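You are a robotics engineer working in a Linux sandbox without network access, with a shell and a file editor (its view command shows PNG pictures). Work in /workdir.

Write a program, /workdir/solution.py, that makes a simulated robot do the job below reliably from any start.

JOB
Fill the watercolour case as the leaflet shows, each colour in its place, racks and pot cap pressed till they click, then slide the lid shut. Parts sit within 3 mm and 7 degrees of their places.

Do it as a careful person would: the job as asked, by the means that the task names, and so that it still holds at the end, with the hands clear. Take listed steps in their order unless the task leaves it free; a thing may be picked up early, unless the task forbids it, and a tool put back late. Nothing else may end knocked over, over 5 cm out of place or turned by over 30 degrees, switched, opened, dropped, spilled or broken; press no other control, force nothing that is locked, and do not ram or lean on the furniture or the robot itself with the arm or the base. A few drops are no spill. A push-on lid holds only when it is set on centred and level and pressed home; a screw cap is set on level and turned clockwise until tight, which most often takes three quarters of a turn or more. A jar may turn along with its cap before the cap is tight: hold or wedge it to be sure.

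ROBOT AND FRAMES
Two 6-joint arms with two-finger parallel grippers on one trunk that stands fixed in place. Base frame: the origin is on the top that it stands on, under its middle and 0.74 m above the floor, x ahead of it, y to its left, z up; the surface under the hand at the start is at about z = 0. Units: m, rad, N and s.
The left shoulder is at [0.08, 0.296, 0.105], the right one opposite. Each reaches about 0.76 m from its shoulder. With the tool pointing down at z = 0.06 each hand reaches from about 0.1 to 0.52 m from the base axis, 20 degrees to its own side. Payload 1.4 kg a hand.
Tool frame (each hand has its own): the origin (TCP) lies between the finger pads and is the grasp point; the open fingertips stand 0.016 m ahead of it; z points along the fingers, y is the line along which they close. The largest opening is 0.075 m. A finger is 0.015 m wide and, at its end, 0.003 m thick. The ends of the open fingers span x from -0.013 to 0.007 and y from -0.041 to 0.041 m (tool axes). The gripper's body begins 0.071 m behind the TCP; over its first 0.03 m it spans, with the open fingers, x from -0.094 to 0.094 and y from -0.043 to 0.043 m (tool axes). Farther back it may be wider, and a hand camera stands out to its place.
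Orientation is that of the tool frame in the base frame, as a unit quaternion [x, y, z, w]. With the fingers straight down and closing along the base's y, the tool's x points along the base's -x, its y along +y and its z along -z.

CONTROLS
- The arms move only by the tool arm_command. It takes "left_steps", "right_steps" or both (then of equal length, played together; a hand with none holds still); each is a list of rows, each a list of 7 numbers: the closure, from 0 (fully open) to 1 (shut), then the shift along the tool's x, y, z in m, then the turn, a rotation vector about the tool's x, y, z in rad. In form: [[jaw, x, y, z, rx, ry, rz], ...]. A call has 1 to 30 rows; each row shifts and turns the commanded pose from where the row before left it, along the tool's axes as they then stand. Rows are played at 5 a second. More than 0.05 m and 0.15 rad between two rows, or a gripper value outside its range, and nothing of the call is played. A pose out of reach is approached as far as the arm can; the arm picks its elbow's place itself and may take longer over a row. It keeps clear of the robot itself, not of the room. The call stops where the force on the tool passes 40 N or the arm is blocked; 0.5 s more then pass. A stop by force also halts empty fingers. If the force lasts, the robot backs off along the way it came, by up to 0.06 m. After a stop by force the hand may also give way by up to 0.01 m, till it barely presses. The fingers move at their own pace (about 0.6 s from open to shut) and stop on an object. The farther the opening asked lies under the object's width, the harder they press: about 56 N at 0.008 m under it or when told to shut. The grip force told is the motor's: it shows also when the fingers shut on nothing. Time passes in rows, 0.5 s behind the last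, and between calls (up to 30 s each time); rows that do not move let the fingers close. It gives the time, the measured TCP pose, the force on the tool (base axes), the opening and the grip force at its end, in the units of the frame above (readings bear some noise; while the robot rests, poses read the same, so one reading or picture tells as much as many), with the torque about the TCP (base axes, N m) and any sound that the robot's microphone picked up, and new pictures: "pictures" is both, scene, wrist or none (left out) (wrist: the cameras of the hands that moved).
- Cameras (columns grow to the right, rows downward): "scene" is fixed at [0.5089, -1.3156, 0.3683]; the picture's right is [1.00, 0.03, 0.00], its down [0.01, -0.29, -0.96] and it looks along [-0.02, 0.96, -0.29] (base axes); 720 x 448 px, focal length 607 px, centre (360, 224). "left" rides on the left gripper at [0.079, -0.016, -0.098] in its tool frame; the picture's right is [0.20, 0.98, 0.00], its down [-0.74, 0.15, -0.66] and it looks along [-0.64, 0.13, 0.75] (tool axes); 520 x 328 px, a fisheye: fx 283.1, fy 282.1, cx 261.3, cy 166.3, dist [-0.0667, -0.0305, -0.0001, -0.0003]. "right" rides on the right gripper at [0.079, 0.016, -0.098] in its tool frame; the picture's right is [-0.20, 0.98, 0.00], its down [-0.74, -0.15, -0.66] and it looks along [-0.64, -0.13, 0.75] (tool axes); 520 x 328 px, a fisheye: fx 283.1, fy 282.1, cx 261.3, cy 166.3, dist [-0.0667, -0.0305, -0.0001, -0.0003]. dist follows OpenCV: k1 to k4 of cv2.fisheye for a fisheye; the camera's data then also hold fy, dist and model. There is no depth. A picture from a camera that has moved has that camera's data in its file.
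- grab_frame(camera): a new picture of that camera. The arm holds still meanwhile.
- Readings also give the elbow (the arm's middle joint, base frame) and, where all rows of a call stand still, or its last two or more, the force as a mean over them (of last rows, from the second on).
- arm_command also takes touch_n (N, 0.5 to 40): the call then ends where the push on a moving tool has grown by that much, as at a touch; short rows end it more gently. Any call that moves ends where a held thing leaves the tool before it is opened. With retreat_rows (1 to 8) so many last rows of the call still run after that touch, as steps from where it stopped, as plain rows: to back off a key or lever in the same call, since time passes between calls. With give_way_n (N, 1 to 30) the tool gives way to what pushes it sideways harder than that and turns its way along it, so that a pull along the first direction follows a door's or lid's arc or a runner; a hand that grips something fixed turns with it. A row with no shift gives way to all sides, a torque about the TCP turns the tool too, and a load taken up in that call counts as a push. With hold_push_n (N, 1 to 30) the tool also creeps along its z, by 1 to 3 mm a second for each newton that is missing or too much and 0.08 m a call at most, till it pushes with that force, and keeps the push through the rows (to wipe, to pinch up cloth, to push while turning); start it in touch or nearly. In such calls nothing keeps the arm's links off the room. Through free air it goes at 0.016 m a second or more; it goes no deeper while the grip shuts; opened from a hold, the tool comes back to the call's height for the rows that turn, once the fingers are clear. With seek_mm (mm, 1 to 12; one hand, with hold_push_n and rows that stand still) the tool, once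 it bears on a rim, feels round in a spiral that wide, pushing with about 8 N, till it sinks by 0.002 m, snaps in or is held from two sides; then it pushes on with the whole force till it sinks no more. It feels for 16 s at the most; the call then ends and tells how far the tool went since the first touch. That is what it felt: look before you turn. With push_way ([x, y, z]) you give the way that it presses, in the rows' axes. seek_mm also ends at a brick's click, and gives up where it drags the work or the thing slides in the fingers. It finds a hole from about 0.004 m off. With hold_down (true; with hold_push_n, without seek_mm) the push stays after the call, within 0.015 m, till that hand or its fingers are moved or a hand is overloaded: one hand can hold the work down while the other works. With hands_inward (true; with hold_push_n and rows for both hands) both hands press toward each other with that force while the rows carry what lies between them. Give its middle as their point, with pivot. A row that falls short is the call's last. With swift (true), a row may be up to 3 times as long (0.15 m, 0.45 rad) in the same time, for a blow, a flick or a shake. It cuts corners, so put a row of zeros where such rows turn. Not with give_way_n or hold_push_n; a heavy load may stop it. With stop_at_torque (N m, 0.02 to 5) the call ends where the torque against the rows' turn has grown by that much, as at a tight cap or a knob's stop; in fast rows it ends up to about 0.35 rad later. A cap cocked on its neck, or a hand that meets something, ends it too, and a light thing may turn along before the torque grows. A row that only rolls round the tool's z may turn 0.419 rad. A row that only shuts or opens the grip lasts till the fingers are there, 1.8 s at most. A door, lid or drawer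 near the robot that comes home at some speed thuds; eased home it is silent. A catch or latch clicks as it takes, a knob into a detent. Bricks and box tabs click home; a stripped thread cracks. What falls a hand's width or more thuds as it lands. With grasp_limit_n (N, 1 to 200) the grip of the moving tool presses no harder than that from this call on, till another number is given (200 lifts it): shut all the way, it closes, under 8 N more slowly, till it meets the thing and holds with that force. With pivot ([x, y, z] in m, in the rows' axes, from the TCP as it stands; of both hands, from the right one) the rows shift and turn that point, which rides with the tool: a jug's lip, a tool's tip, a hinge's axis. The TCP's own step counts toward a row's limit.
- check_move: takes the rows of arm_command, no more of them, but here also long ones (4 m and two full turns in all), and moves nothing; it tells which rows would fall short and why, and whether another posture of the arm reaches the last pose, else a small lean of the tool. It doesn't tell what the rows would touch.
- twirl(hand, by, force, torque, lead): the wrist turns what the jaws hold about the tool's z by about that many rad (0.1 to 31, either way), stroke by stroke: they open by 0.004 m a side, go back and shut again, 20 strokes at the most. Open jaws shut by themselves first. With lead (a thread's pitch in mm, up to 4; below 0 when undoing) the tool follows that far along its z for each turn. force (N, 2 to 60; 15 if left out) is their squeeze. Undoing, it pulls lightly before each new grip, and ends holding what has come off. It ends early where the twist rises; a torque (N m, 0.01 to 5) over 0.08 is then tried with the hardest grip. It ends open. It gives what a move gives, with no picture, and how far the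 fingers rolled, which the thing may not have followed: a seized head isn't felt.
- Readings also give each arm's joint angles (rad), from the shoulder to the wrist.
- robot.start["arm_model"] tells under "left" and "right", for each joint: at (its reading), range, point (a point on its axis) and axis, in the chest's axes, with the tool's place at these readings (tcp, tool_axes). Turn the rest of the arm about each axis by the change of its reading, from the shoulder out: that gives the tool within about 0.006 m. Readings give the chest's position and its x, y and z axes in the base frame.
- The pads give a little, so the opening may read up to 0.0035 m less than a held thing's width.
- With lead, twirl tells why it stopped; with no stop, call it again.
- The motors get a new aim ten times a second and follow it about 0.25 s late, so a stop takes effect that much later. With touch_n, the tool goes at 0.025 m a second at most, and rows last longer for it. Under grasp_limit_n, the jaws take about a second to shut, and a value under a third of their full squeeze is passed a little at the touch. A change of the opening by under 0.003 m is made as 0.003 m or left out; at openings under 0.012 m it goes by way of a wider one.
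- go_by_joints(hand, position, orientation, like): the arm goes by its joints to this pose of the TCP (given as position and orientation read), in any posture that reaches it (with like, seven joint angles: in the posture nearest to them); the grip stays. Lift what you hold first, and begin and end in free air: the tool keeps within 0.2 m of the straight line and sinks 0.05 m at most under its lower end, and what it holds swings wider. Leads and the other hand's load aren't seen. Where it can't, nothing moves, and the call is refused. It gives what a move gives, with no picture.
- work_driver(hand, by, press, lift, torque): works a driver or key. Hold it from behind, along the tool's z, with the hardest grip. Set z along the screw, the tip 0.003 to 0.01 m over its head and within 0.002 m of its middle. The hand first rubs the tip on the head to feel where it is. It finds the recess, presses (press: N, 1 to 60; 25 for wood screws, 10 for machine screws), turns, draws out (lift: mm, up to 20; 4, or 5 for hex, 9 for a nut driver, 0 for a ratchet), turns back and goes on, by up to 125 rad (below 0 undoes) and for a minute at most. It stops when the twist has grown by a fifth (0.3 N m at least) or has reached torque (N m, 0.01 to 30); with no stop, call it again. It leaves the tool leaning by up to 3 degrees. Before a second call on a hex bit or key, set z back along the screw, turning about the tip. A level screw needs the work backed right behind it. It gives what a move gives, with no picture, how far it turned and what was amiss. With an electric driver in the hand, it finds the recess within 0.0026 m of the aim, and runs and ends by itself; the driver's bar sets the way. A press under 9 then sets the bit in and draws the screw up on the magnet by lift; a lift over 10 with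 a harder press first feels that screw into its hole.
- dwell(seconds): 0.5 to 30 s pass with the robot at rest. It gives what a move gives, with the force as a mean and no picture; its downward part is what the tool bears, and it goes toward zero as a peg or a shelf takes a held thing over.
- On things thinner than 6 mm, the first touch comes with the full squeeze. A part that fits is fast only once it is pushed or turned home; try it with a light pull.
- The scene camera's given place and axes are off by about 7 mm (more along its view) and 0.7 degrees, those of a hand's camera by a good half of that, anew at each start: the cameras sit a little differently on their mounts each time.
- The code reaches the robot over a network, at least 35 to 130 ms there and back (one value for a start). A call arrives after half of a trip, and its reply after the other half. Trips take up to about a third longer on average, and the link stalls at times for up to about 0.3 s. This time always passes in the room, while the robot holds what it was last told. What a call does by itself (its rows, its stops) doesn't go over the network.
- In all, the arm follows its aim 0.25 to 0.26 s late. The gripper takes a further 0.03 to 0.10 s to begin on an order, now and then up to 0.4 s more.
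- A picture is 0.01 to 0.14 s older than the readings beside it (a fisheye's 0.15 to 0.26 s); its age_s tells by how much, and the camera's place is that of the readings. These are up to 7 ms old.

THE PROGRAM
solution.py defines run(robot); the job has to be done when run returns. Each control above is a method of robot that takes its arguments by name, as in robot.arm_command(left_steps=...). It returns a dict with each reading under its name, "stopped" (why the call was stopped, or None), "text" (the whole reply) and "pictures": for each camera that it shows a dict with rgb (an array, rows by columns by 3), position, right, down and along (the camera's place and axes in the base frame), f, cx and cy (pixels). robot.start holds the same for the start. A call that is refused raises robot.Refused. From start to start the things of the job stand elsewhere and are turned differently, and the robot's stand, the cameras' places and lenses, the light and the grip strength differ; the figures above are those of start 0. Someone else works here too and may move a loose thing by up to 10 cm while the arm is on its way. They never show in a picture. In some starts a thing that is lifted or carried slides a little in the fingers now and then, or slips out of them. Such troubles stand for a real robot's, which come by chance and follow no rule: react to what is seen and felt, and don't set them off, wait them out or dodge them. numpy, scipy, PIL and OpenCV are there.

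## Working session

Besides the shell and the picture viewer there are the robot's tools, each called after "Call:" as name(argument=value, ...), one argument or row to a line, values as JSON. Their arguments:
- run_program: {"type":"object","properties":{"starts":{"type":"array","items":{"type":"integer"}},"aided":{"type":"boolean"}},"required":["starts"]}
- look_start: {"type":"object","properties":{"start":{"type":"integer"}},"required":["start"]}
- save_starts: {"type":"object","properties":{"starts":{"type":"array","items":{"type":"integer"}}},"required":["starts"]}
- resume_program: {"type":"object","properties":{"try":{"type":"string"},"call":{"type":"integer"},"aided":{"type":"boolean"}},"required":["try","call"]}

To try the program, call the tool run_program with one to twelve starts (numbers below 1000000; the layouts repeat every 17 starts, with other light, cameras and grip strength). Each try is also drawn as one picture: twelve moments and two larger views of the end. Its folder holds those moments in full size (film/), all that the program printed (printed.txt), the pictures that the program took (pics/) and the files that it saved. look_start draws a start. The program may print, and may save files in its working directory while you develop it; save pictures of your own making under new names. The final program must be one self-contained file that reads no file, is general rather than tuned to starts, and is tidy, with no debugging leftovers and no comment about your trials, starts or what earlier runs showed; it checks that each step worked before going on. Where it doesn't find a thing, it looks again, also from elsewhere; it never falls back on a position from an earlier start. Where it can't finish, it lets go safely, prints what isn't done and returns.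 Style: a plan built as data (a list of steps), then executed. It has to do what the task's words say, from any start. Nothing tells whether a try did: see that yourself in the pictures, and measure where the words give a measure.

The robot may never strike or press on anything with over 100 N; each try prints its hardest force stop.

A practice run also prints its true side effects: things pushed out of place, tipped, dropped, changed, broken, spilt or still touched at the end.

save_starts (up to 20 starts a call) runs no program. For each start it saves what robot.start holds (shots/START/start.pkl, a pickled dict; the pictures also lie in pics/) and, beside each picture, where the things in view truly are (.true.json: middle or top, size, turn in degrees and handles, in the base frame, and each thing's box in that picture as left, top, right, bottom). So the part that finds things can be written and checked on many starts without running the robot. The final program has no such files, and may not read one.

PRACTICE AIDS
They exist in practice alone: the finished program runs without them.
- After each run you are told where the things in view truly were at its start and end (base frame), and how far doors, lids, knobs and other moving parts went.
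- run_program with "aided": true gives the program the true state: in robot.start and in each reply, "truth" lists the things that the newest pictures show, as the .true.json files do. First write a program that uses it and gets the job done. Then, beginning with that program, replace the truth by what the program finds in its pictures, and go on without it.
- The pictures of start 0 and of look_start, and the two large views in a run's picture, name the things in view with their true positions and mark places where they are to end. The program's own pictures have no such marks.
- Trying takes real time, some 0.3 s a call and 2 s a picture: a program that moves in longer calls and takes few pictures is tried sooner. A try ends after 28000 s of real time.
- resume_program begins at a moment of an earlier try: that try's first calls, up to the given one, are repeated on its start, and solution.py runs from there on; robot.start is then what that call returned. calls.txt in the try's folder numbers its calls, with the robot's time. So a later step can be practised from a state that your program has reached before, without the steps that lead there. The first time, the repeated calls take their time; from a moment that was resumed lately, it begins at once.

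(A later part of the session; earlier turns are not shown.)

Call:
run_program(
  starts=[17,18,20,22,27,29,31,33],
  aided=true,
)

```text
start 17: the program ran to its end; ended at 1070 s after 557 calls; force stops 0; side effects: none; picture: runs/055_start17/film.png
truly, at the start (base frame, m): watercolour case middle [0.394, -0.317, 0.026], turned 71.0 degrees; paint pan middle [0.171, -0.229, 0.013], turned 55.0 degrees; paint pan middle [0.207, -0.104, 0.013], turned -45.0 degrees; paint pan middle [0.194, -0.061, 0.013], turned 137.0 degrees; paint pan middle [0.209, -0.199, 0.013], turned -113.0 degrees; paint pan middle [0.206, 0.014, 0.013], turned 133.0 degrees; paint pan middle [0.161, -0.294, 0.007], turned -25.0 degrees; paint pan middle [0.255, 0.076, 0.013], turned 75.0 degrees; paint pan middle [0.109, -0.178, 0.013], turned -159.0 degrees; paint pan middle [0.156, -0.003, 0.013], turned -171.0 degrees; mixing well middle [0.504, -0.503, 0.015], turned -45.0 degrees; mixing well middle [0.708, -0.622, 0.015], turned 32.0 degrees; rinsing pot middle [0.52, -0.76, 0.012], turned -139.0 degrees; travel brush middle [0.621, -0.54, 0.018], turned -45.0 degrees; sliding lid middle [0.698, -0.462, 0.025], turned -45.0 degrees; pan rack middle [0.308, -0.004, 0.011], turned -45.0 degrees
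truly, at the end (base frame, m): watercolour case middle [0.394, -0.317, 0.026], turned 71.0 degrees; paint pan middle [0.171, -0.229, 0.013], turned 55.0 degrees; paint pan middle [0.207, -0.104, 0.013], turned -45.0 degrees; paint pan middle [0.051, -0.128, 0.012], turned -7.0 degrees; paint pan middle [0.193, -0.061, 0.013], turned 137.0 degrees; paint pan middle [0.209, -0.199, 0.013], turned -113.0 degrees; paint pan middle [0.206, 0.014, 0.013], turned 133.0 degrees; paint pan middle [0.161, -0.294, 0.007], turned -25.0 degrees; paint pan middle [0.254, 0.077, 0.013], turned 75.0 degrees; paint pan middle [0.109, -0.178, 0.013], turned -159.0 degrees; mixing well middle [0.442, -0.266, 0.021], turned 118.0 degrees; mixing well middle [0.767, -0.639, 0.009], turned 61.0 degrees; rinsing pot middle [0.52, -0.76, 0.012], turned -139.0 degrees; travel brush middle [0.62, -0.538, 0.018], turned -45.0 degrees; sliding lid middle [0.702, -0.464, 0.025], turned -42.0 degrees; pan rack middle [0.307, -0.003, 0.011], turned -45.0 degrees
inner well: the inner well is not to be seen in its seat
inner well: the inner well is not to be seen in its seat
inner well: the right arm was held up: it fell short
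inner well: the hand did not get to the well
inner well: the well is not where it was
outer well: the well did not come along
outer well: the right arm was held up: it fell short
outer well: the outer well is out of reach
outer well: the outer well is out of reach
outer well: the outer well is out of reach
outer well: the outer well is out of reach
outer well: the outer well is out of reach
outer well: the outer well is out of reach
LEFT ['outer well', 'pot'] real 723

start 18: the program ran to its end; ended at 701 s after 385 calls; force stops 0; side effects: none; picture: runs/055_start18/film.png
truly, at the start (base frame, m): watercolour case middle [0.386, -0.365, 0.026], turned 29.0 degrees; paint pan middle [0.141, -0.054, 0.013], turned 134.0 degrees; paint pan middle [0.401, -0.018, 0.011], turned 112.0 degrees; paint pan middle [0.174, -0.086, 0.013], turned -141.0 degrees; paint pan middle [0.384, -0.127, 0.01], turned 61.0 degrees; paint pan middle [0.11, -0.178, 0.013], turned -142.0 degrees; paint pan middle [0.319, 0.061, 0.01], turned 45.0 degrees; paint pan middle [0.245, 0.094, 0.013], turned -80.0 degrees; paint pan middle [0.116, -0.361, 0.007], turned -34.0 degrees; paint pan middle [0.338, -0.147, 0.013], turned -176.0 degrees; mixing well middle [0.441, -0.592, 0.009], turned -121.0 degrees; mixing well middle [0.703, -0.658, 0.012], turned 138.0 degrees; rinsing pot middle [0.454, -0.706, 0.012], turned 125.0 degrees; travel brush middle [0.621, -0.54, 0.018], turned -45.0 degrees; sliding lid middle [0.741, -0.525, 0.025], turned 136.0 degrees; pan rack middle [0.308, -0.004, 0.011], turned -45.0 degrees
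truly, at the end (base frame, m): watercolour case middle [0.386, -0.365, 0.026], turned 29.0 degrees; paint pan middle [0.141, -0.054, 0.013], turned 134.0 degrees; paint pan middle [0.401, -0.018, 0.011], turned 112.0 degrees; paint pan middle [0.174, -0.086, 0.013], turned -141.0 degrees; paint pan middle [0.384, -0.127, 0.01], turned 61.0 degrees; paint pan middle [0.11, -0.178, 0.013], turned -142.0 degrees; paint pan middle [0.319, 0.061, 0.01], turned 45.0 degrees; paint pan middle [0.245, 0.094, 0.013], turned -80.0 degrees; paint pan middle [0.116, -0.361, 0.007], turned -34.0 degrees; paint pan middle [0.338, -0.147, 0.013], turned -176.0 degrees; mixing well middle [0.457, -0.36, 0.021], turned 89.0 degrees; mixing well middle [0.746, -0.711, 0.009], turned 29.0 degrees; rinsing pot middle [0.454, -0.706, 0.012], turned 125.0 degrees; travel brush middle [0.624, -0.543, 0.018], turned -44.0 degrees; sliding lid middle [0.743, -0.526, 0.025], turned 137.0 degrees; pan rack middle [0.308, -0.004, 0.011], turned -45.0 degrees
outer well: the well is not where it was
outer well: the well did not come along
outer well: the outer well is out of reach
outer well: the outer well is out of reach
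outer well: the outer well is out of reach
outer well: the outer well is out of reach
outer well: the outer well is out of reach
outer well: the outer well is out of reach
LEFT ['outer well', 'pot'] real 549

start 20: the program ran to its end; ended at 1669 s after 908 calls; force stops 0; side effects: none; picture: runs/055_start20/film.png
truly, at the start (base frame, m): watercolour case middle [0.377, -0.387, 0.026], turned 80.0 degrees; paint pan middle [0.122, -0.066, 0.013], turned -157.0 degrees; paint pan middle [0.231, 0.055, 0.013], turned 62.0 degrees; paint pan middle [0.156, -0.324, 0.007], turned -60.0 degrees; paint pan middle [0.357, 0.009, 0.011], turned 31.0 degrees; paint pan middle [0.023, -0.109, 0.011], turned -95.0 degrees; paint pan middle [0.34, -0.156, 0.013], turned 108.0 degrees; paint pan middle [0.156, -0.245, 0.012], turned 139.0 degrees; paint pan middle [0.111, -0.003, 0.007], turned -48.0 degrees; paint pan middle [0.192, -0.273, 0.013], turned 91.0 degrees; paint pan middle [0.385, -0.114, 0.013], turned -3.0 degrees; mixing well middle [0.575, -0.668, 0.009], turned -138.0 degrees; mixing well middle [0.558, -0.551, 0.015], turned -45.0 degrees; rinsing pot middle [0.466, -0.706, 0.012], turned 101.0 degrees; travel brush middle [0.629, -0.543, 0.018], turned -45.0 degrees; sliding lid middle [0.773, -0.526, 0.023], turned -52.0 degrees
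truly, at the end (base frame, m): watercolour case middle [0.377, -0.387, 0.026], turned 80.0 degrees; paint pan middle [0.122, -0.066, 0.013], turned -157.0 degrees; paint pan middle [0.231, 0.055, 0.013], turned 62.0 degrees; paint pan middle [0.156, -0.324, 0.007], turned -60.0 degrees; paint pan middle [0.357, 0.01, 0.011], turned 31.0 degrees; paint pan middle [0.023, -0.109, 0.011], turned -95.0 degrees; paint pan middle [0.34, -0.156, 0.013], turned 108.0 degrees; paint pan middle [0.156, -0.245, 0.012], turned 139.0 degrees; paint pan middle [0.192, -0.273, 0.013], turned 91.0 degrees; paint pan middle [0.385, -0.114, 0.013], turned -3.0 degrees; mixing well middle [0.424, -0.291, 0.021], turned 75.0 degrees; mixing well middle [0.417, -0.329, 0.021], turned 66.0 degrees; rinsing pot middle [0.364, -0.3, 0.024], turned 166.0 degrees; travel brush middle [0.63, -0.542, 0.018], turned -45.0 degrees; sliding lid middle [0.774, -0.525, 0.023], turned -52.0 degrees; pan rack middle [0.31, -0.015, 0.011], turned -48.0 degrees
outer well: the hand did not get to the well
outer well: the hand did not get to the well
pot cap: the pot cap is not to be seen in its seat
pot cap: the pot cap was not found
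pot cap: the pot cap was not found
pot cap: the pot cap was not found
pot cap: the pot cap was not found
pot cap: the pot cap was not found
pot cap: the pot cap was not found
pot cap: the pot cap was not found
LEFT ['pot cap', 'click the pot cap'] real 1087

start 22: the program ran to its end; ended at 706 s after 347 calls; force stops 0; side effects: none; picture: runs/055_start22/film.png
truly, at the start (base frame, m): watercolour case middle [0.364, -0.369, 0.026], turned 24.0 degrees; paint pan middle [0.146, -0.105, 0.013], turned 72.0 degrees; paint pan middle [0.327, -0.131, 0.013], turned -11.0 degrees; paint pan middle [0.204, -0.167, 0.013], turned -70.0 degrees; paint pan middle [0.134, -0.03, 0.013], turned -45.0 degrees; paint pan middle [0.148, -0.224, 0.012], turned 137.0 degrees; paint pan middle [0.284, -0.054, 0.013], turned 167.0 degrees; paint pan middle [0.1, -0.176, 0.012], turned 138.0 degrees; paint pan middle [0.17, -0.067, 0.013], turned -45.0 degrees; paint pan middle [0.147, -0.334, 0.007], turned 7.0 degrees; paint pan middle [0.398, -0.053, 0.013], turned -90.0 degrees; mixing well middle [0.504, -0.503, 0.015], turned -45.0 degrees; mixing well middle [0.66, -0.642, 0.015], turned 73.0 degrees; rinsing pot middle [0.538, -0.623, 0.016], turned 24.0 degrees; travel brush middle [0.621, -0.54, 0.018], turned -45.0 degrees; sliding lid middle [0.698, -0.462, 0.025], turned -45.0 degrees
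truly, at the end (base frame, m): watercolour case middle [0.442, -0.688, 0.026], turned 135.0 degrees; paint pan middle [0.146, -0.105, 0.013], turned 72.0 degrees; paint pan middle [0.327, -0.131, 0.013], turned -11.0 degrees; paint pan middle [0.204, -0.167, 0.013], turned -70.0 degrees; paint pan middle [0.134, -0.03, 0.013], turned -45.0 degrees; paint pan middle [0.148, -0.224, 0.012], turned 137.0 degrees; paint pan middle [0.284, -0.054, 0.013], turned 167.0 degrees; paint pan middle [0.1, -0.176, 0.012], turned 138.0 degrees; paint pan middle [0.17, -0.067, 0.013], turned -45.0 degrees; paint pan middle [0.144, -0.335, 0.007], turned 0.0 degrees; paint pan middle [0.398, -0.053, 0.013], turned -90.0 degrees; mixing well middle [0.418, -0.621, 0.021], turned 59.0 degrees; mixing well middle [0.391, -0.594, 0.021], turned -29.0 degrees; rinsing pot middle [0.364, -0.649, 0.024], turned -86.0 degrees; travel brush middle [0.471, -0.716, 0.031], turned 135.0 degrees; sliding lid middle [0.439, -0.686, 0.053], turned -45.0 degrees
LEFT [] real 494

start 27: the program ran to its end; ended at 779 s after 389 calls; force stops 0; side effects: none; picture: runs/055_start27/film.png
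truly, at the start (base frame, m): watercolour case middle [0.374, -0.371, 0.026], turned 59.0 degrees; paint pan middle [0.121, -0.162, 0.013], turned -10.0 degrees; paint pan middle [0.382, -0.049, 0.013], turned 47.0 degrees; paint pan middle [0.105, -0.076, 0.013], turned 2.0 degrees; paint pan middle [0.338, -0.013, 0.013], turned -78.0 degrees; paint pan middle [0.204, -0.104, 0.013], turned 56.0 degrees; paint pan middle [0.139, -0.224, 0.011], turned -62.0 degrees; paint pan middle [0.159, -0.019, 0.013], turned -50.0 degrees; paint pan middle [0.125, -0.348, 0.007], turned 108.0 degrees; paint pan middle [0.281, -0.177, 0.013], turned -45.0 degrees; mixing well middle [0.51, -0.483, 0.015], turned -118.0 degrees; mixing well middle [0.554, -0.593, 0.015], turned -63.0 degrees; rinsing pot middle [0.601, -0.754, 0.012], turned -72.0 degrees; travel brush middle [0.609, -0.521, 0.018], turned -46.0 degrees; sliding lid middle [0.778, -0.49, 0.023], turned 102.0 degrees; pan rack middle [0.241, 0.087, 0.011], turned -22.0 degrees
truly, at the end (base frame, m): watercolour case middle [0.421, -0.697, 0.026], turned 132.0 degrees; paint pan middle [0.121, -0.162, 0.013], turned -10.0 degrees; paint pan middle [0.382, -0.049, 0.013], turned 47.0 degrees; paint pan middle [0.105, -0.076, 0.013], turned 2.0 degrees; paint pan middle [0.338, -0.013, 0.013], turned -78.0 degrees; paint pan middle [0.204, -0.104, 0.013], turned 56.0 degrees; paint pan middle [0.139, -0.224, 0.011], turned -62.0 degrees; paint pan middle [0.159, -0.019, 0.013], turned -50.0 degrees; paint pan middle [0.125, -0.348, 0.007], turned 108.0 degrees; paint pan middle [0.281, -0.177, 0.013], turned -45.0 degrees; mixing well middle [0.4, -0.629, 0.021], turned 162.0 degrees; mixing well middle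 [0.375, -0.601, 0.021], turned -66.0 degrees; rinsing pot middle [0.345, -0.654, 0.024], turned 111.0 degrees; travel brush middle [0.449, -0.727, 0.031], turned 132.0 degrees; sliding lid middle [0.419, -0.694, 0.053], turned 132.0 degrees; pan rack middle [0.241, 0.087, 0.011], turned -22.0 degrees
pot cap: the cap is not where it was
LEFT [] real 517

start 29: the program ran to its end; ended at 2190 s after 1145 calls; force stops 0; side effects: none; picture: runs/055_start29/film.png
truly, at the start (base frame, m): watercolour case middle [0.333, -0.402, 0.026], turned 131.0 degrees; paint pan middle [0.032, -0.117, 0.01], turned 48.0 degrees; paint pan middle [0.382, 0.007, 0.01], turned -100.0 degrees; paint pan middle [0.134, -0.262, 0.007], turned -52.0 degrees; paint pan middle [0.252, -0.066, 0.013], turned -24.0 degrees; paint pan middle [0.144, -0.183, 0.013], turned -29.0 degrees; paint pan middle [0.325, -0.051, 0.013], turned 118.0 degrees; paint pan middle [0.106, -0.137, 0.013], turned -161.0 degrees; paint pan middle [0.219, 0.014, 0.013], turned -7.0 degrees; paint pan middle [0.117, -0.03, 0.013], turned -113.0 degrees; paint pan middle [0.281, -0.177, 0.013], turned -45.0 degrees; mixing well middle [0.482, -0.511, 0.015], turned 104.0 degrees; mixing well middle [0.549, -0.582, 0.015], turned 134.0 degrees; rinsing pot middle [0.627, -0.711, 0.016], turned -155.0 degrees; travel brush middle [0.621, -0.54, 0.018], turned -45.0 degrees; sliding lid middle [0.714, -0.455, 0.025], turned -35.0 degrees
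truly, at the end (base frame, m): watercolour case middle [0.333, -0.402, 0.026], turned 131.0 degrees; paint pan middle [0.032, -0.117, 0.01], turned 48.0 degrees; paint pan middle [0.382, 0.007, 0.01], turned -100.0 degrees; paint pan middle [0.134, -0.262, 0.007], turned -52.0 degrees; paint pan middle [0.252, -0.066, 0.013], turned -24.0 degrees; paint pan middle [0.144, -0.183, 0.013], turned -29.0 degrees; paint pan middle [0.325, -0.051, 0.013], turned 118.0 degrees; paint pan middle [0.106, -0.137, 0.013], turned -162.0 degrees; paint pan middle [0.219, 0.014, 0.013], turned -7.0 degrees; paint pan middle [0.117, -0.03, 0.013], turned -113.0 degrees; paint pan middle [0.281, -0.177, 0.013], turned -45.0 degrees; mixing well middle [0.314, -0.335, 0.021], turned 24.0 degrees; mixing well middle [0.288, -0.306, 0.021], turned 116.0 degrees; rinsing pot middle [0.257, -0.357, 0.024], turned -68.0 degrees; travel brush middle [0.621, -0.54, 0.018], turned -45.0 degrees; sliding lid middle [0.714, -0.455, 0.025], turned -35.0 degrees
pot: the pot is not to be seen in its seat
pot: the pot is not to be seen in its seat
pot: the pot is not to be seen in its seat
pot: the pot is not to be seen in its seat
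pot: the pot is not to be seen in its seat
pot cap: the pot cap is not to be seen in its seat
pot cap: the pot cap was not found
pot cap: the pot cap was not found
pot cap: the pot cap was not found
pot cap: the pot cap was not found
pot cap: the pot cap was not found
pot cap: the pot cap was not found
pot cap: the pot cap was not found
LEFT ['pot cap', 'click the pot cap'] real 1364

start 31: the program ran to its end; ended at 476 s after 248 calls; force stops 0; side effects: none; picture: runs/055_start31/film.png
truly, at the start (base frame, m): watercolour case middle [0.273, -0.245, 0.026], turned -16.0 degrees; paint pan middle [0.267, -0.037, 0.013], turned 38.0 degrees; paint pan middle [0.497, -0.071, 0.013], turned -32.0 degrees; paint pan middle [0.373, 0.124, 0.013], turned 2.0 degrees; paint pan middle [0.127, -0.01, 0.007], turned -64.0 degrees; paint pan middle [0.439, 0.17, 0.01], turned -91.0 degrees; paint pan middle [0.079, 0.079, 0.007], turned -9.0 degrees; paint pan middle [0.321, -0.087, 0.013], turned 30.0 degrees; paint pan middle [0.211, 0.142, 0.013], turned -151.0 degrees; paint pan middle [0.325, 0.169, 0.011], turned 11.0 degrees; mixing well middle [0.15, -0.616, 0.009], turned 53.0 degrees; mixing well middle [0.104, -0.534, 0.009], turned -87.0 degrees; rinsing pot middle [0.249, -0.533, 0.018], turned 110.0 degrees; travel brush middle [0.311, -0.583, 0.018], turned -90.0 degrees; sliding lid middle [0.49, -0.653, 0.023], turned 179.0 degrees; pan rack middle [0.49, 0.016, 0.011], turned 45.0 degrees
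truly, at the end (base frame, m): watercolour case middle [0.267, -0.239, 0.026], turned -95.0 degrees; paint pan middle [0.497, -0.069, 0.013], turned -32.0 degrees; paint pan middle [0.377, 0.128, 0.013], turned 1.0 degrees; paint pan middle [0.44, 0.171, 0.01], turned -91.0 degrees; paint pan middle [0.079, 0.079, 0.007], turned -9.0 degrees; paint pan middle [0.329, 0.175, 0.011], turned 11.0 degrees; sliding lid middle [0.266, -0.242, 0.053], turned 85.0 degrees; pan rack middle [0.492, 0.018, 0.011], turned 44.0 degrees; pan rack middle [0.358, 0.068, 0.011], turned 179.0 degrees; pot cap middle [0.288, -0.324, 0.035], turned 148.0 degrees; parts board middle [0.359, -0.582, 0.01], turned -90.0 degrees
lid: the right arm was held up: stopped in row 7 (right hand): the held thing left the tool; the commanded pose is now the measured one
LEFT [] real 341

start 33: the program ran to its end; ended at 1357 s after 727 calls; force stops 0; side effects: none; picture: runs/055_start33/film.png
truly, at the start (base frame, m): watercolour case middle [0.316, -0.392, 0.026], turned 50.0 degrees; paint pan middle [0.174, -0.298, 0.007], turned -163.0 degrees; paint pan middle [0.268, 0.035, 0.013], turned -88.0 degrees; paint pan middle [0.134, -0.03, 0.013], turned -45.0 degrees; paint pan middle [0.12, -0.11, 0.013], turned 121.0 degrees; paint pan middle [0.246, 0.137, 0.007], turned -131.0 degrees; paint pan middle [0.064, -0.153, 0.007], turned 44.0 degrees; paint pan middle [0.221, -0.116, 0.013], turned 57.0 degrees; paint pan middle [0.16, -0.197, 0.013], turned 66.0 degrees; paint pan middle [0.34, -0.163, 0.012], turned -176.0 degrees; mixing well middle [0.705, -0.644, 0.012], turned 60.0 degrees; mixing well middle [0.583, -0.551, 0.015], turned -174.0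 degrees; rinsing pot middle [0.505, -0.584, 0.016], turned 42.0 degrees; travel brush middle [0.622, -0.533, 0.018], turned -46.0 degrees; sliding lid middle [0.7, -0.457, 0.025], turned -46.0 degrees; pan rack middle [0.363, -0.045, 0.011], turned 145.0 degrees
truly, at the end (base frame, m): watercolour case middle [0.316, -0.392, 0.026], turned 50.0 degrees; paint pan middle [0.174, -0.298, 0.007], turned -163.0 degrees; paint pan middle [0.268, 0.035, 0.013], turned -88.0 degrees; paint pan middle [-0.027, -0.22, 0.007], turned 36.0 degrees; paint pan middle [0.12, -0.11, 0.013], turned 121.0 degrees; paint pan middle [0.246, 0.137, 0.007], turned -131.0 degrees; paint pan middle [0.064, -0.153, 0.007], turned 44.0 degrees; paint pan middle [0.221, -0.116, 0.013], turned 57.0 degrees; paint pan middle [0.16, -0.197, 0.013], turned 66.0 degrees; paint pan middle [0.34, -0.163, 0.012], turned -176.0 degrees; mixing well middle [0.722, -0.673, 0.016], turned 56.0 degrees; mixing well middle [0.38, -0.363, 0.021], turned -124.0 degrees; rinsing pot middle [0.505, -0.584, 0.016], turned 42.0 degrees; travel brush middle [0.622, -0.533, 0.018], turned -46.0 degrees; sliding lid middle [0.7, -0.457, 0.025], turned -46.0 degrees; pan rack middle [0.363, -0.045, 0.011], turned 145.0 degrees
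inner well: the well is not where it was
outer well: the outer well was not found
outer well: the outer well was not found
outer well: the outer well was not found
outer well: the well is not where it was
outer well: the right arm was held up: stopped in row 4 (right hand): the held thing left the tool; the commanded pose is now the measured one
outer well: the outer well was not found
outer well: the outer well was not found
outer well: the outer well is out of reach
LEFT ['outer well', 'pot'] real 965
```

```bash
cd /workdir && for s in 17 18 33 27 29 22; do echo "--- $s"; grep -n "pinch\|put away\|did not come\|left the tool" runs/055_start$s/notes.txt | cut -d: -f2- | cut -c1-170; done
```

```text
--- 17
224 pinch down [-10.3 -5.3 0.8 | -0.6 -0.2 -0.3] T(63.8 -28.8 21.0 y-45 t0) T(-186.2 -396.2 15.0 y-39 t0)
225 pinch against [-11.5 -4.9 -7.3 | -0.9 -0.1 -0.3] T(63.8 -28.8 21.0 y-45 t0) T(-186.2 -396.2 15.0 y-39 t0)
226 pinch gap 19.9 tilt 78 T(63.8 -28.8 21.0 y-45 t0) T(-186.2 -396.2 15.0 y-39 t0)
227 == put away tilt 50 lean 28
320 pinch down [-2.7 -1.2 -2.9 | -0.7 -1.2 -0.2] T(63.8 -28.8 21.0 y47 t0) T(-186.4 -398.4 15.0 y-39 t0)
321 pinch against [4.4 -4.8 -2.0 | -0.8 -1.3 -0.3] T(63.8 -28.8 21.0 y47 t0) T(-187.3 -405.1 15.0 y-43 t0)
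322 pinch gap 0.0 tilt 0 T(63.8 -28.8 21.0 y47 t0) T(-184.1 -445.2 9.0 y-14 t0)
323 TROUBLE outer well the well did not come along t5 475s
344 pinch down [0.6 -0.9 0.7 | -0.5 -3.0 0.2] T(63.8 -28.8 21.0 y47 t0) T(-183.1 -454.3 9.0 y-11 t0)
345 pinch against [6.0 -3.1 3.9 | -0.9 -3.5 -0.0] T(63.8 -28.8 21.0 y47 t0) T(-183.1 -454.3 9.0 y-11 t0)
--- 18
79 pinch down [-8.8 0.0 3.2 | -1.3 -1.2 -0.2] T(64.5 -30.0 21.0 y60 t0) T(136.1 -410.4 12.0 y-72 t15)
80 pinch against [3.0 -4.2 -0.6 | -2.8 -4.4 -0.1] T(64.5 -30.0 21.0 y60 t0) T(141.2 -415.6 12.0 y-76 t12)
81 pinch gap 0.4 tilt 0 T(64.5 -30.0 21.0 y60 t0) T(140.9 -445.1 9.0 y18 t0)
82 == put away tilt 0 lean 0
172 pinch down [-3.2 5.6 -6.9 | -0.5 0.0 0.2] T(64.5 -30.0 21.0 y60 t0) T(140.9 -445.1 9.0 y18 t0)
173 pinch against [5.3 -0.7 -5.0 | -0.3 -0.8 0.6] T(64.5 -30.0 21.0 y60 t0) T(142.8 -451.9 9.0 y18 t0)
174 pinch gap 0.0 tilt 0 T(64.5 -30.0 21.0 y60 t0) T(138.8 -440.5 15.0 y26 t148)
175 TROUBLE outer well the well did not come along t1 296s
--- 33
429 pinch down [-5.4 2.3 -1.3 | -0.6 -1.0 -0.3] T(58.0 -464.3 12.0 y11 t14) T(63.4 -30.4 21.0 y6 t0)
430 pinch against [1.2 -1.8 -3.3 | -0.6 -0.9 -0.2] T(58.3 -469.3 9.0 y12 t0) T(63.4 -30.4 21.0 y6 t0)
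431 pinch gap 0.0 tilt 0 T(58.2 -478.5 9.0 y1 t0) T(63.4 -30.4 21.0 y6 t0)
432 == put away tilt 0 lean 0
514 pinch down [-3.0 0.1 -1.9 | -0.8 -0.9 -0.3] T(60.0 -482.2 9.0 y-2 t0) T(63.4 -30.4 21.0 y6 t0)
515 pinch against [5.8 -3.1 -2.1 | -0.9 -0.9 0.3] T(62.5 -494.5 9.0 y-2 t0) T(63.4 -30.4 21.0 y6 t0)
516 pinch gap 2.5 tilt 2 T(61.2 -493.0 17.0 y3 t66) T(63.4 -30.4 21.0 y6 t0)
517   >> stopped in row 4 (right hand): the held thing left the tool; the commanded pose is now the measured one
517 TROUBLE outer well the right arm was held up: stopped in row 4 (right hand): the held thing left the tool; the commanded pose is now the measured one t5 732s
--- 27
116 pinch down [-4.5 3.4 -4.1 | 0.1 -0.4 0.6] T(-211.4 -391.8 12.0 y49 t0)
117 pinch against [1.6 -4.1 -3.3 | -0.2 -0.4 0.1] T(-213.6 -397.8 12.0 y51 t0)
118 pinch gap 5.2 tilt 9 T(-218.1 -392.4 22.0 y29 t53)
119 == put away tilt 9 lean 0
--- 29
115 pinch down [-2.4 0.6 -2.3 | -0.9 -0.9 -0.5] T(-429.0 -17.9 16.0 y68 t14)
116 pinch against [4.0 -3.1 -1.9 | -0.6 -0.9 -0.4] T(-434.0 -17.6 16.0 y57 t13)
117 pinch gap 4.3 tilt 6 T(-435.0 -12.7 22.0 y51 t54)
118 == put away tilt 6 lean 0
--- 22
78 pinch down [-4.6 0.3 -4.3 | -0.5 -0.6 -0.3] T(64.0 -30.7 21.0 y-76 t0) T(160.3 -370.2 15.0 y50 t0)
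79 pinch against [3.9 -4.3 -4.0 | -0.5 -0.7 -0.2] T(64.0 -30.7 21.0 y-76 t0) T(165.1 -376.7 15.0 y46 t0)
80 pinch gap 3.8 tilt 7 T(64.0 -30.7 21.0 y-76 t0) T(163.2 -375.9 23.0 y55 t50)
81 == put away tilt 7 lean 0
```

```bash
cd /workdir && for s in 17 20 29 33 22 27 31 18; do echo "--- $s"; grep "SITS" runs/055_start$s/notes.txt | cut -c1-120 | awk 'NR<=14'; done
```

```text
--- 17
72 SITS well [0.93, 0.87] [-2.5  1.1 -0.1] T(-0.0 3.6 0.1 y49 t0)
75 SITS well [0.93, 0.87, 0.94] [-2.5  1.3 -0.6] T(-0.0 3.6 0.1 y49 t0)
78 SITS well [0.93, 0.87, 0.94, 0.89] [-2.5  1.2 -0.4] T(-0.0 3.6 0.1 y49 t0)
126 SITS well [0.92, 0.88] [-1.2  1.3 -0.4] T(0.2 2.4 0.1 y-45 t0)
129 SITS well [0.92, 0.88, 0.94] [-1.3  1.3 -0.7] T(0.2 2.4 0.1 y-45 t0)
132 SITS well [0.92, 0.88, 0.94, 0.89] [-1.3  1.3 -0.4] T(0.2 2.4 0.1 y-45 t0)
313 SITS well [0.91, 0.88] [-0.4  1.1  0.2] T(0.3 1.6 0.1 y47 t0)
--- 20
82 SITS well [0.83, 0.91] [-0.6  0.2 -0.4] T(0.1 0.8 0.1 y-14 t0)
223 SITS well [0.74, 0.88] [-0.6  0.2 -0.8] T(0.7 0.5 0.1 y-5 t0)
265 SITS pot [0.72, 0.66] [ 0.7  0.  -3.1] T(-0.6 -0.1 -0.4 y88 t0)
289 SITS cap [0.47, 0.67] [-2.2  3.5 -2.9] 
292 SITS cap [0.49, 0.66, 0.73] [-2.6  3.7 -1.8] 
295 SITS cap [0.47, 0.66, 0.73, 0.66] [-2.8  3.7 -2.1] 
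--- 29
70 SITS well [0.9, 0.87] [-0.9 -0.4 -1. ] T(-0.2 1.1 0.1 y73 t0)
109 SITS well [0.63, 0.89] [ 0.2 -0.4 -0.9] T(-0.7 0.3 0.1 y-15 t0)
149 SITS pot [0.56, 0.57] [0.  1.  1.1] T(-0.6 -0.1 -0.4 y-14 t0)
153 SITS pot [0.56, 0.58, 0.55] [ 0.1  0.5 -0.4] T(-0.6 -0.1 -0.4 y-14 t0)
156 SITS pot [0.56, 0.59, 0.53, 0.67] [ 0.1  0.5 -0.5] T(-0.6 -0.1 -0.4 y-14 t0)
206 SITS pot [0.62, 0.52] [-1.8  0.7 -1. ] T(2.8 1.8 -0.4 y-15 t0)
210 SITS pot [0.63, 0.53, 0.62] [-1.6  0.6 -1.1] T(2.8 1.8 -0.4 y-15 t0)
213 SITS pot [0.63, 0.52, 0.62, 0.76] [-2.   0.5 -1.2] T(2.8 1.8 -0.4 y-15 t0)
289 SITS pot [0.59, 0.63] [-2.   0.6  1. ] T(2.0 1.2 -0.4 y-15 t0)
292 SITS pot [0.58, 0.63, 0.61] [-2.   0.6  1.1] T(2.0 1.2 -0.4 y-15 t0)
295 SITS pot [0.59, 0.63, 0.63, 0.65] [-2.1  0.6  0.9] T(2.0 1.2 -0.4 y-15 t0)
344 SITS pot [0.63, 0.54] [-1.3  0.5  0.1] T(1.9 1.6 -0.4 y-14 t0)
347 SITS pot [0.63, 0.54, 0.55] [-1.5  0.4  0.9] T(1.9 1.6 -0.4 y-14 t0)
350 SITS pot [0.64, 0.53, 0.55, 0.59] [-0.5 -0.3  4. ] T(1.9 1.6 -0.4 y-14 t0)
--- 33
105 SITS well [0.9, 0.93] [-0.8 -0.6 -1.2] T(-0.6 -0.3 0.1 y6 t0)
--- 22
71 SITS well [0.92, 0.95] [ 0.6  0.1 -0.7] T(0.0 -0.6 0.1 y-76 t0)
114 SITS well [0.81, 0.87] [-0.2  0.5 -0.1] T(-0.4 0.2 0.1 y16 t0)
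160 SITS pot [0.56, 0.67] [ 0.9  1.2 -0.3] T(-0.9 -0.8 3.6 y-41 t13)
180 SITS cap [0.45, 0.67] [ 0.1 -0.6  1.2] 
210 SITS brush [0.74, 0.49] [-1.3 -0.4 -0. ] T(-0.3 -0.1 0.0 y0 t19)
--- 27
68 SITS well [0.92, 0.9] [-0.4  0.3 -0.5] T(-0.7 0.5 0.1 y30 t0)
110 SITS well [0.84, 0.91] [-0.4  0.5 -1. ] T(-0.1 0.3 0.1 y-18 t0)
150 SITS pot [0.71, 0.65] [ 0.3  0.4 -0.9] T(-0.4 -0.3 -0.4 y-21 t0)
225 SITS cap [0.45, 0.69] [-0.2 -0.5 -0.1] 
256 SITS brush [0.67, 0.42] [-1.1 -1.1  1.3] T(-0.4 -0.5 0.0 y0 t11)
--- 31
62 SITS well [0.92, 0.88] [-0.3  0.3 -0.1] T(-0.4 0.5 0.1 y0 t0)
83 SITS well [0.87, 0.88] [ 0.1  0.7 -0. ] T(0.2 0.1 0.1 y-45 t0)
104 SITS pot [0.72, 0.62] [ 1.1  0.4 -1. ] T(0.8 -0.7 -0.4 y-20 t0)
126 SITS cap [0.43, 0.65] [ 0.7 -0.5  0.9] 
156 SITS brush [0.57, 0.48] [-1.3 -0.2 -0.9] T(0.5 0.8 0.0 y0 t11)
--- 18
72 SITS well [0.92, 0.93] [ 0.4 -0.3 -1. ] T(0.5 0.1 0.1 y60 t0)
```

```bash
cd /workdir && cat vw.py | head -30; ./nn.sh 055_start17 55 72; ./nn.sh 055_start29 130 149;  ./nn.sh 055_start29 190 206
```

```text
# vw.py RUN [-s scale] [-c cols] [-z half] [-n] calls... : logged views with overlays -> pics/a.png
from dbg import *
KN={k.name:k for k in KINDS}
def rundir(r): return r if '/' in str(r) else sorted(glob.glob('/workdir/runs/%s*'%r))[0]
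def views_of(r):
    L=pickle.load(open(rundir(r)+'/log.pkl','rb'));out={}
    for e in L['views']:
        v=View(dict(rgb=e['rgb'] if e['rgb'].ndim==3 else cv2.imdecode(e['rgb'],1),f=e['focal'][0],fy=e['focal'][1],cx=e['centre'][0],cy=e['centre'][1],dist=e['dist'],position=e['T'][:3,3],right=e['T'][:3,0],down=e['T'][:3,1],along=e['T'][:3,2]))
        v.balance(e['gain']);v.blocked=np.unpackbits(e['blocked'])[:v.blocked.size].reshape(v.blocked.shape)>0;v.tool,v.gap,v.e=e['tool'],e['gap'],e;out[e['call']]=v
    return out,L['log']
def crop(im,v,p,half,sc):
    u,r=(v.project(p)*sc).astype(int);h=int(half*sc);u=np.clip(u,h,im.shape[1]-h);r=np.clip(r,min(h,im.shape[0]//2),im.shape[0]-min(h,im.shape[0]//2))
    return im[max(r-h,0):r+h,u-h:u+h]
if __name__=='__main__':
    import argparse
    ap=argparse.ArgumentParser();ap.add_argument('run');ap.add_argument('calls',nargs='*',type=int);ap.add_argument('-s',type=float,default=1);ap.add_argument('-c',type=int,default=2);ap.add_argument('-z',type=int,default=0);ap.add_argument('-n',action='store_true')
    a=ap.parse_intermixed_args();V,_=views_of(a.run);print(list(V));ims=[]
    for c in a.calls or V:
        v=V[c];im=canvas(v,a.s,.8)
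        if not a.n:
            for k,T,col in v.e['parts']:
                if k!=v.e['held'] or norm(T[:3,3]-(v.tool@v.e['hold'])[:3,3])>.2: overlay(im,v,KN[k].wire,T,a.s)
            if v.e['held']: overlay(im,v,KN[v.e['held']].wire,v.tool@v.e['hold'],a.s,(255,0,255))
            overlay(im,v,case_wire,v.e['case'],a.s,(0,255,255))
        if a.z: im=crop(im,v,apply(v.tool,(0,0,.016)),a.z,a.s).copy()
        cv2.putText(im,str(c),(4,16),0,.55,(0,255,255),2);ims.append(im)
    sheet(ims,a.c)
55 miss [-1.5 -1.9 -2.6 | 0.4 0.1 -0.2]
56 miss [-1.8 1.2 2.6 | -0.4 -0.2 -0.2]
57 miss [-0.6 -2.2 -2.6 | 0.4 0.1 -0.2]
58 miss [-1.2 -0.2 0.8 | 0.1 -0.0 -0.2]
59 gap 30.6 16.7 [-0.9 -0.2  1.2]
63 held ['0.78', '0.78', '0.79'] 64 [-1.9 -0.2 -0.3 | 0.0 -0.9 0.0] gap 30.6
63 case 0.85 n 269 [0.5 -1.4 0.9 | 0.1 -0.0 -0.0]
63 sweeps [5.6 1.1]
64 down [-0.2 0.8 -1.3 | 0.1 -0.0 0.4] T(-1.1 -2.2 6.1 y46 t0)
66 open T(0.2 0.4 3.1 y47 t12)
72 case 0.78 n 300 [0.3 -0.9 0.8 | -0.0 -0.0 -0.2]
72 case 0.75 n 326 [0.3 1.2 1.4 | 0.4 0.5 0.4]
72 SITS well [0.93, 0.87] [-2.5  1.1 -0.1] T(-0.0 3.6 0.1 y49 t0)
131 spot pot None ['0.56'] [-2.2 0.9 -1.0 | -0.2 -0.1 -0.1] tilt 0
133 feel: seen -3.1 felt [1.9 1.9] [ 2.5 -0.9 11.5] step 14 depth 8
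134 spot pot None ['0.61'] [-0.9 -1.3 -0.3 | -0.0 0.3 0.1] tilt 0
134 miss [-1.1 0.1 14.1 | 0.0 -0.3 0.3]
135 miss [-0.5 -0.2 -0.9 | 0.0 -0.3 -0.0]
136 gap 36.5 17.0 [-0.4 -0.2 -2.6]
140 held ['0.70', '0.70', '0.70'] 48 [-1.6 -0.0 0.3 | -0.4 -0.5 -0.0] gap 36.5
140 case 0.71 n 300 [1.6 -0.8 0.0 | -0.2 0.3 -0.3]
140 sweeps [7.6 2.9]
141 down [-2.0 1.2 -0.3 | 0.2 0.3 -0.1] T(-0.8 2.8 5.6 y-17 t1)
143 open T(-0.6 -0.1 2.6 y-16 t11)
149 case 0.72 n 288 [-0.6 -1.3 -0.6 | 0.1 0.3 -0.2]
149 case 0.72 n 400 [0.3 2.5 -0.1 | -0.4 0.5 0.3]
149 SITS pot [0.56, 0.57] [0.  1.  1.1] T(-0.6 -0.1 -0.4 y-14 t0)
191 spot pot None ['0.68'] [0.3 -0.2 0.8 | 0.0 -0.4 0.5] tilt 4
191 miss [2.0 0.2 1.5 | -0.2 0.6 0.6]
192 miss [-1.2 -0.9 -0.4 | -0.0 -0.3 0.0]
193 gap 36.0 19.1 [-2.2 -0.7 -0.9]
197 held ['0.71', '0.72', '0.72'] 50 [0.3 -0.6 0.1 | -0.6 -0.1 -0.0] gap 36.0
197 case 0.75 n 327 [-0.3 -0.4 -0.3 | -0.4 0.4 -0.1]
197 sweeps [7.7 5.4]
198 down [-0.1 0.4 -2.6 | 0.0 0.2 0.1] T(-0.1 3.5 6.6 y-15 t1)
200 open T(0.1 0.7 3.6 y-14 t12)
206 case 0.74 n 293 [0.2 0.6 -0.6 | 0.0 0.2 0.1]
206 case 0.73 n 390 [-0.4 1.9 -0.5 | -0.4 0.7 0.1]
206 SITS pot [0.62, 0.52] [-1.8  0.7 -1. ] T(2.8 1.8 -0.4 y-15 t0)
```

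```bash
cd /workdir && cat > t103.py <<'EOF'
# t103.py run:call:x,y,z(case mm) ... crops without overlays
from vw import *
ims=[];half=int(os.environ.get('H',45));sc=int(os.environ.get('S',4))
for a in sys.argv[1:]:
    r,c,p=a.split(':');V,_=views_of(r);c=min(V,key=lambda k:abs(k-int(c)));v=V[c];im=canvas(v,sc,.8)
    im=crop(im,v,apply(v.e['case'],MM*np.array(eval(p))),half,sc).copy();cv2.putText(im,r[-2:]+':%d'%c,(4,16),0,.55,(0,255,255),2);ims.append(im)
sheet(ims,int(os.environ.get('C',4)))
EOF
python3 t103.py 055_start17:69:64,-30,20 055_start17:72:64,-30,20 055_start17:75:64,-30,20 055_start17:78:64,-30,20 055_start29:206:83,28,25 055_start29:210:83,28,25 055_start20:286:83,28,35 055_start20:292:83,28,35
```

```text
Traceback (most recent call last):
  File "/workdir/t103.py", line 3, in <module>
    ims=[];half=int(os.environ.get('H',45));sc=int(os.environ.get('S',4))
                    ^^
NameError: name 'os' is not defined. Did you forget to import 'os'?
```

View /workdir/pics/a.png

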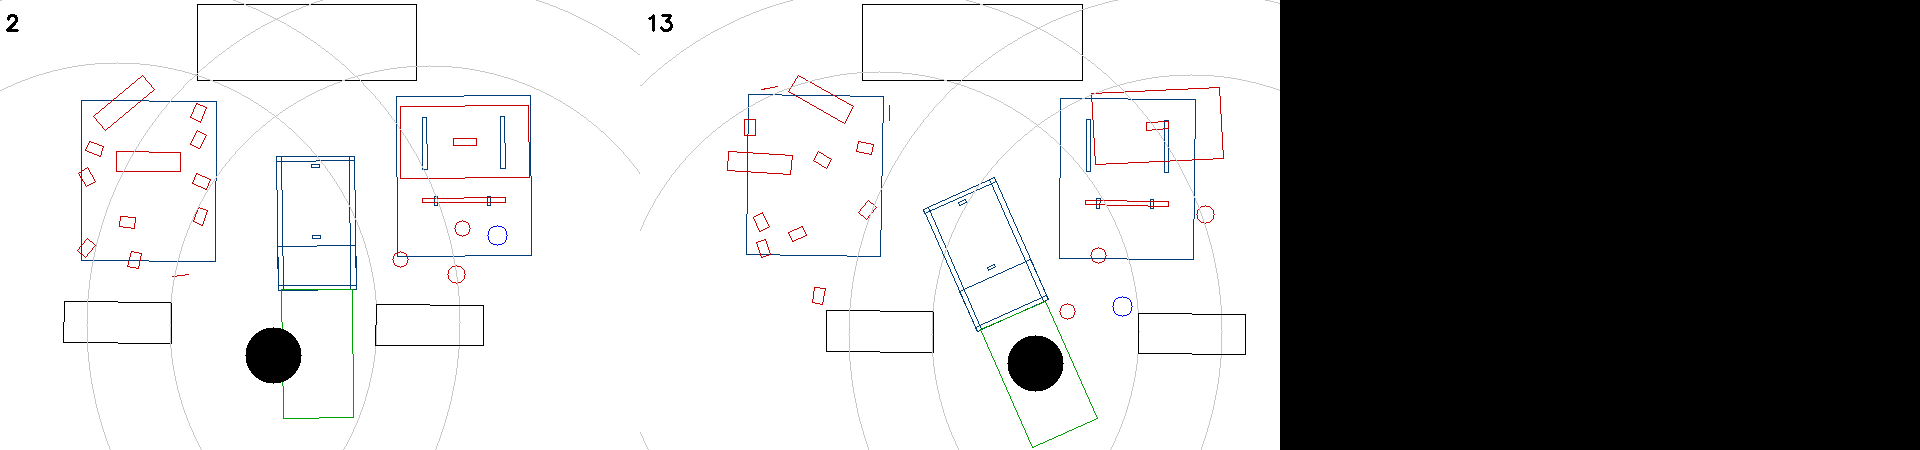

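```bash
cd /workdir && sed -i 's/^from vw import \*/from vw import *\nimport os/' t103.py && python3 t103.py 055_start17:69:64,-30,20 055_start17:72:64,-30,20 055_start17:75:64,-30,20 055_start17:78:64,-30,20 055_start29:206:83,28,25 055_start29:210:83,28,25 055_start20:286:83,28,35 055_start20:292:83,28,35
```

```text
(no output)
```

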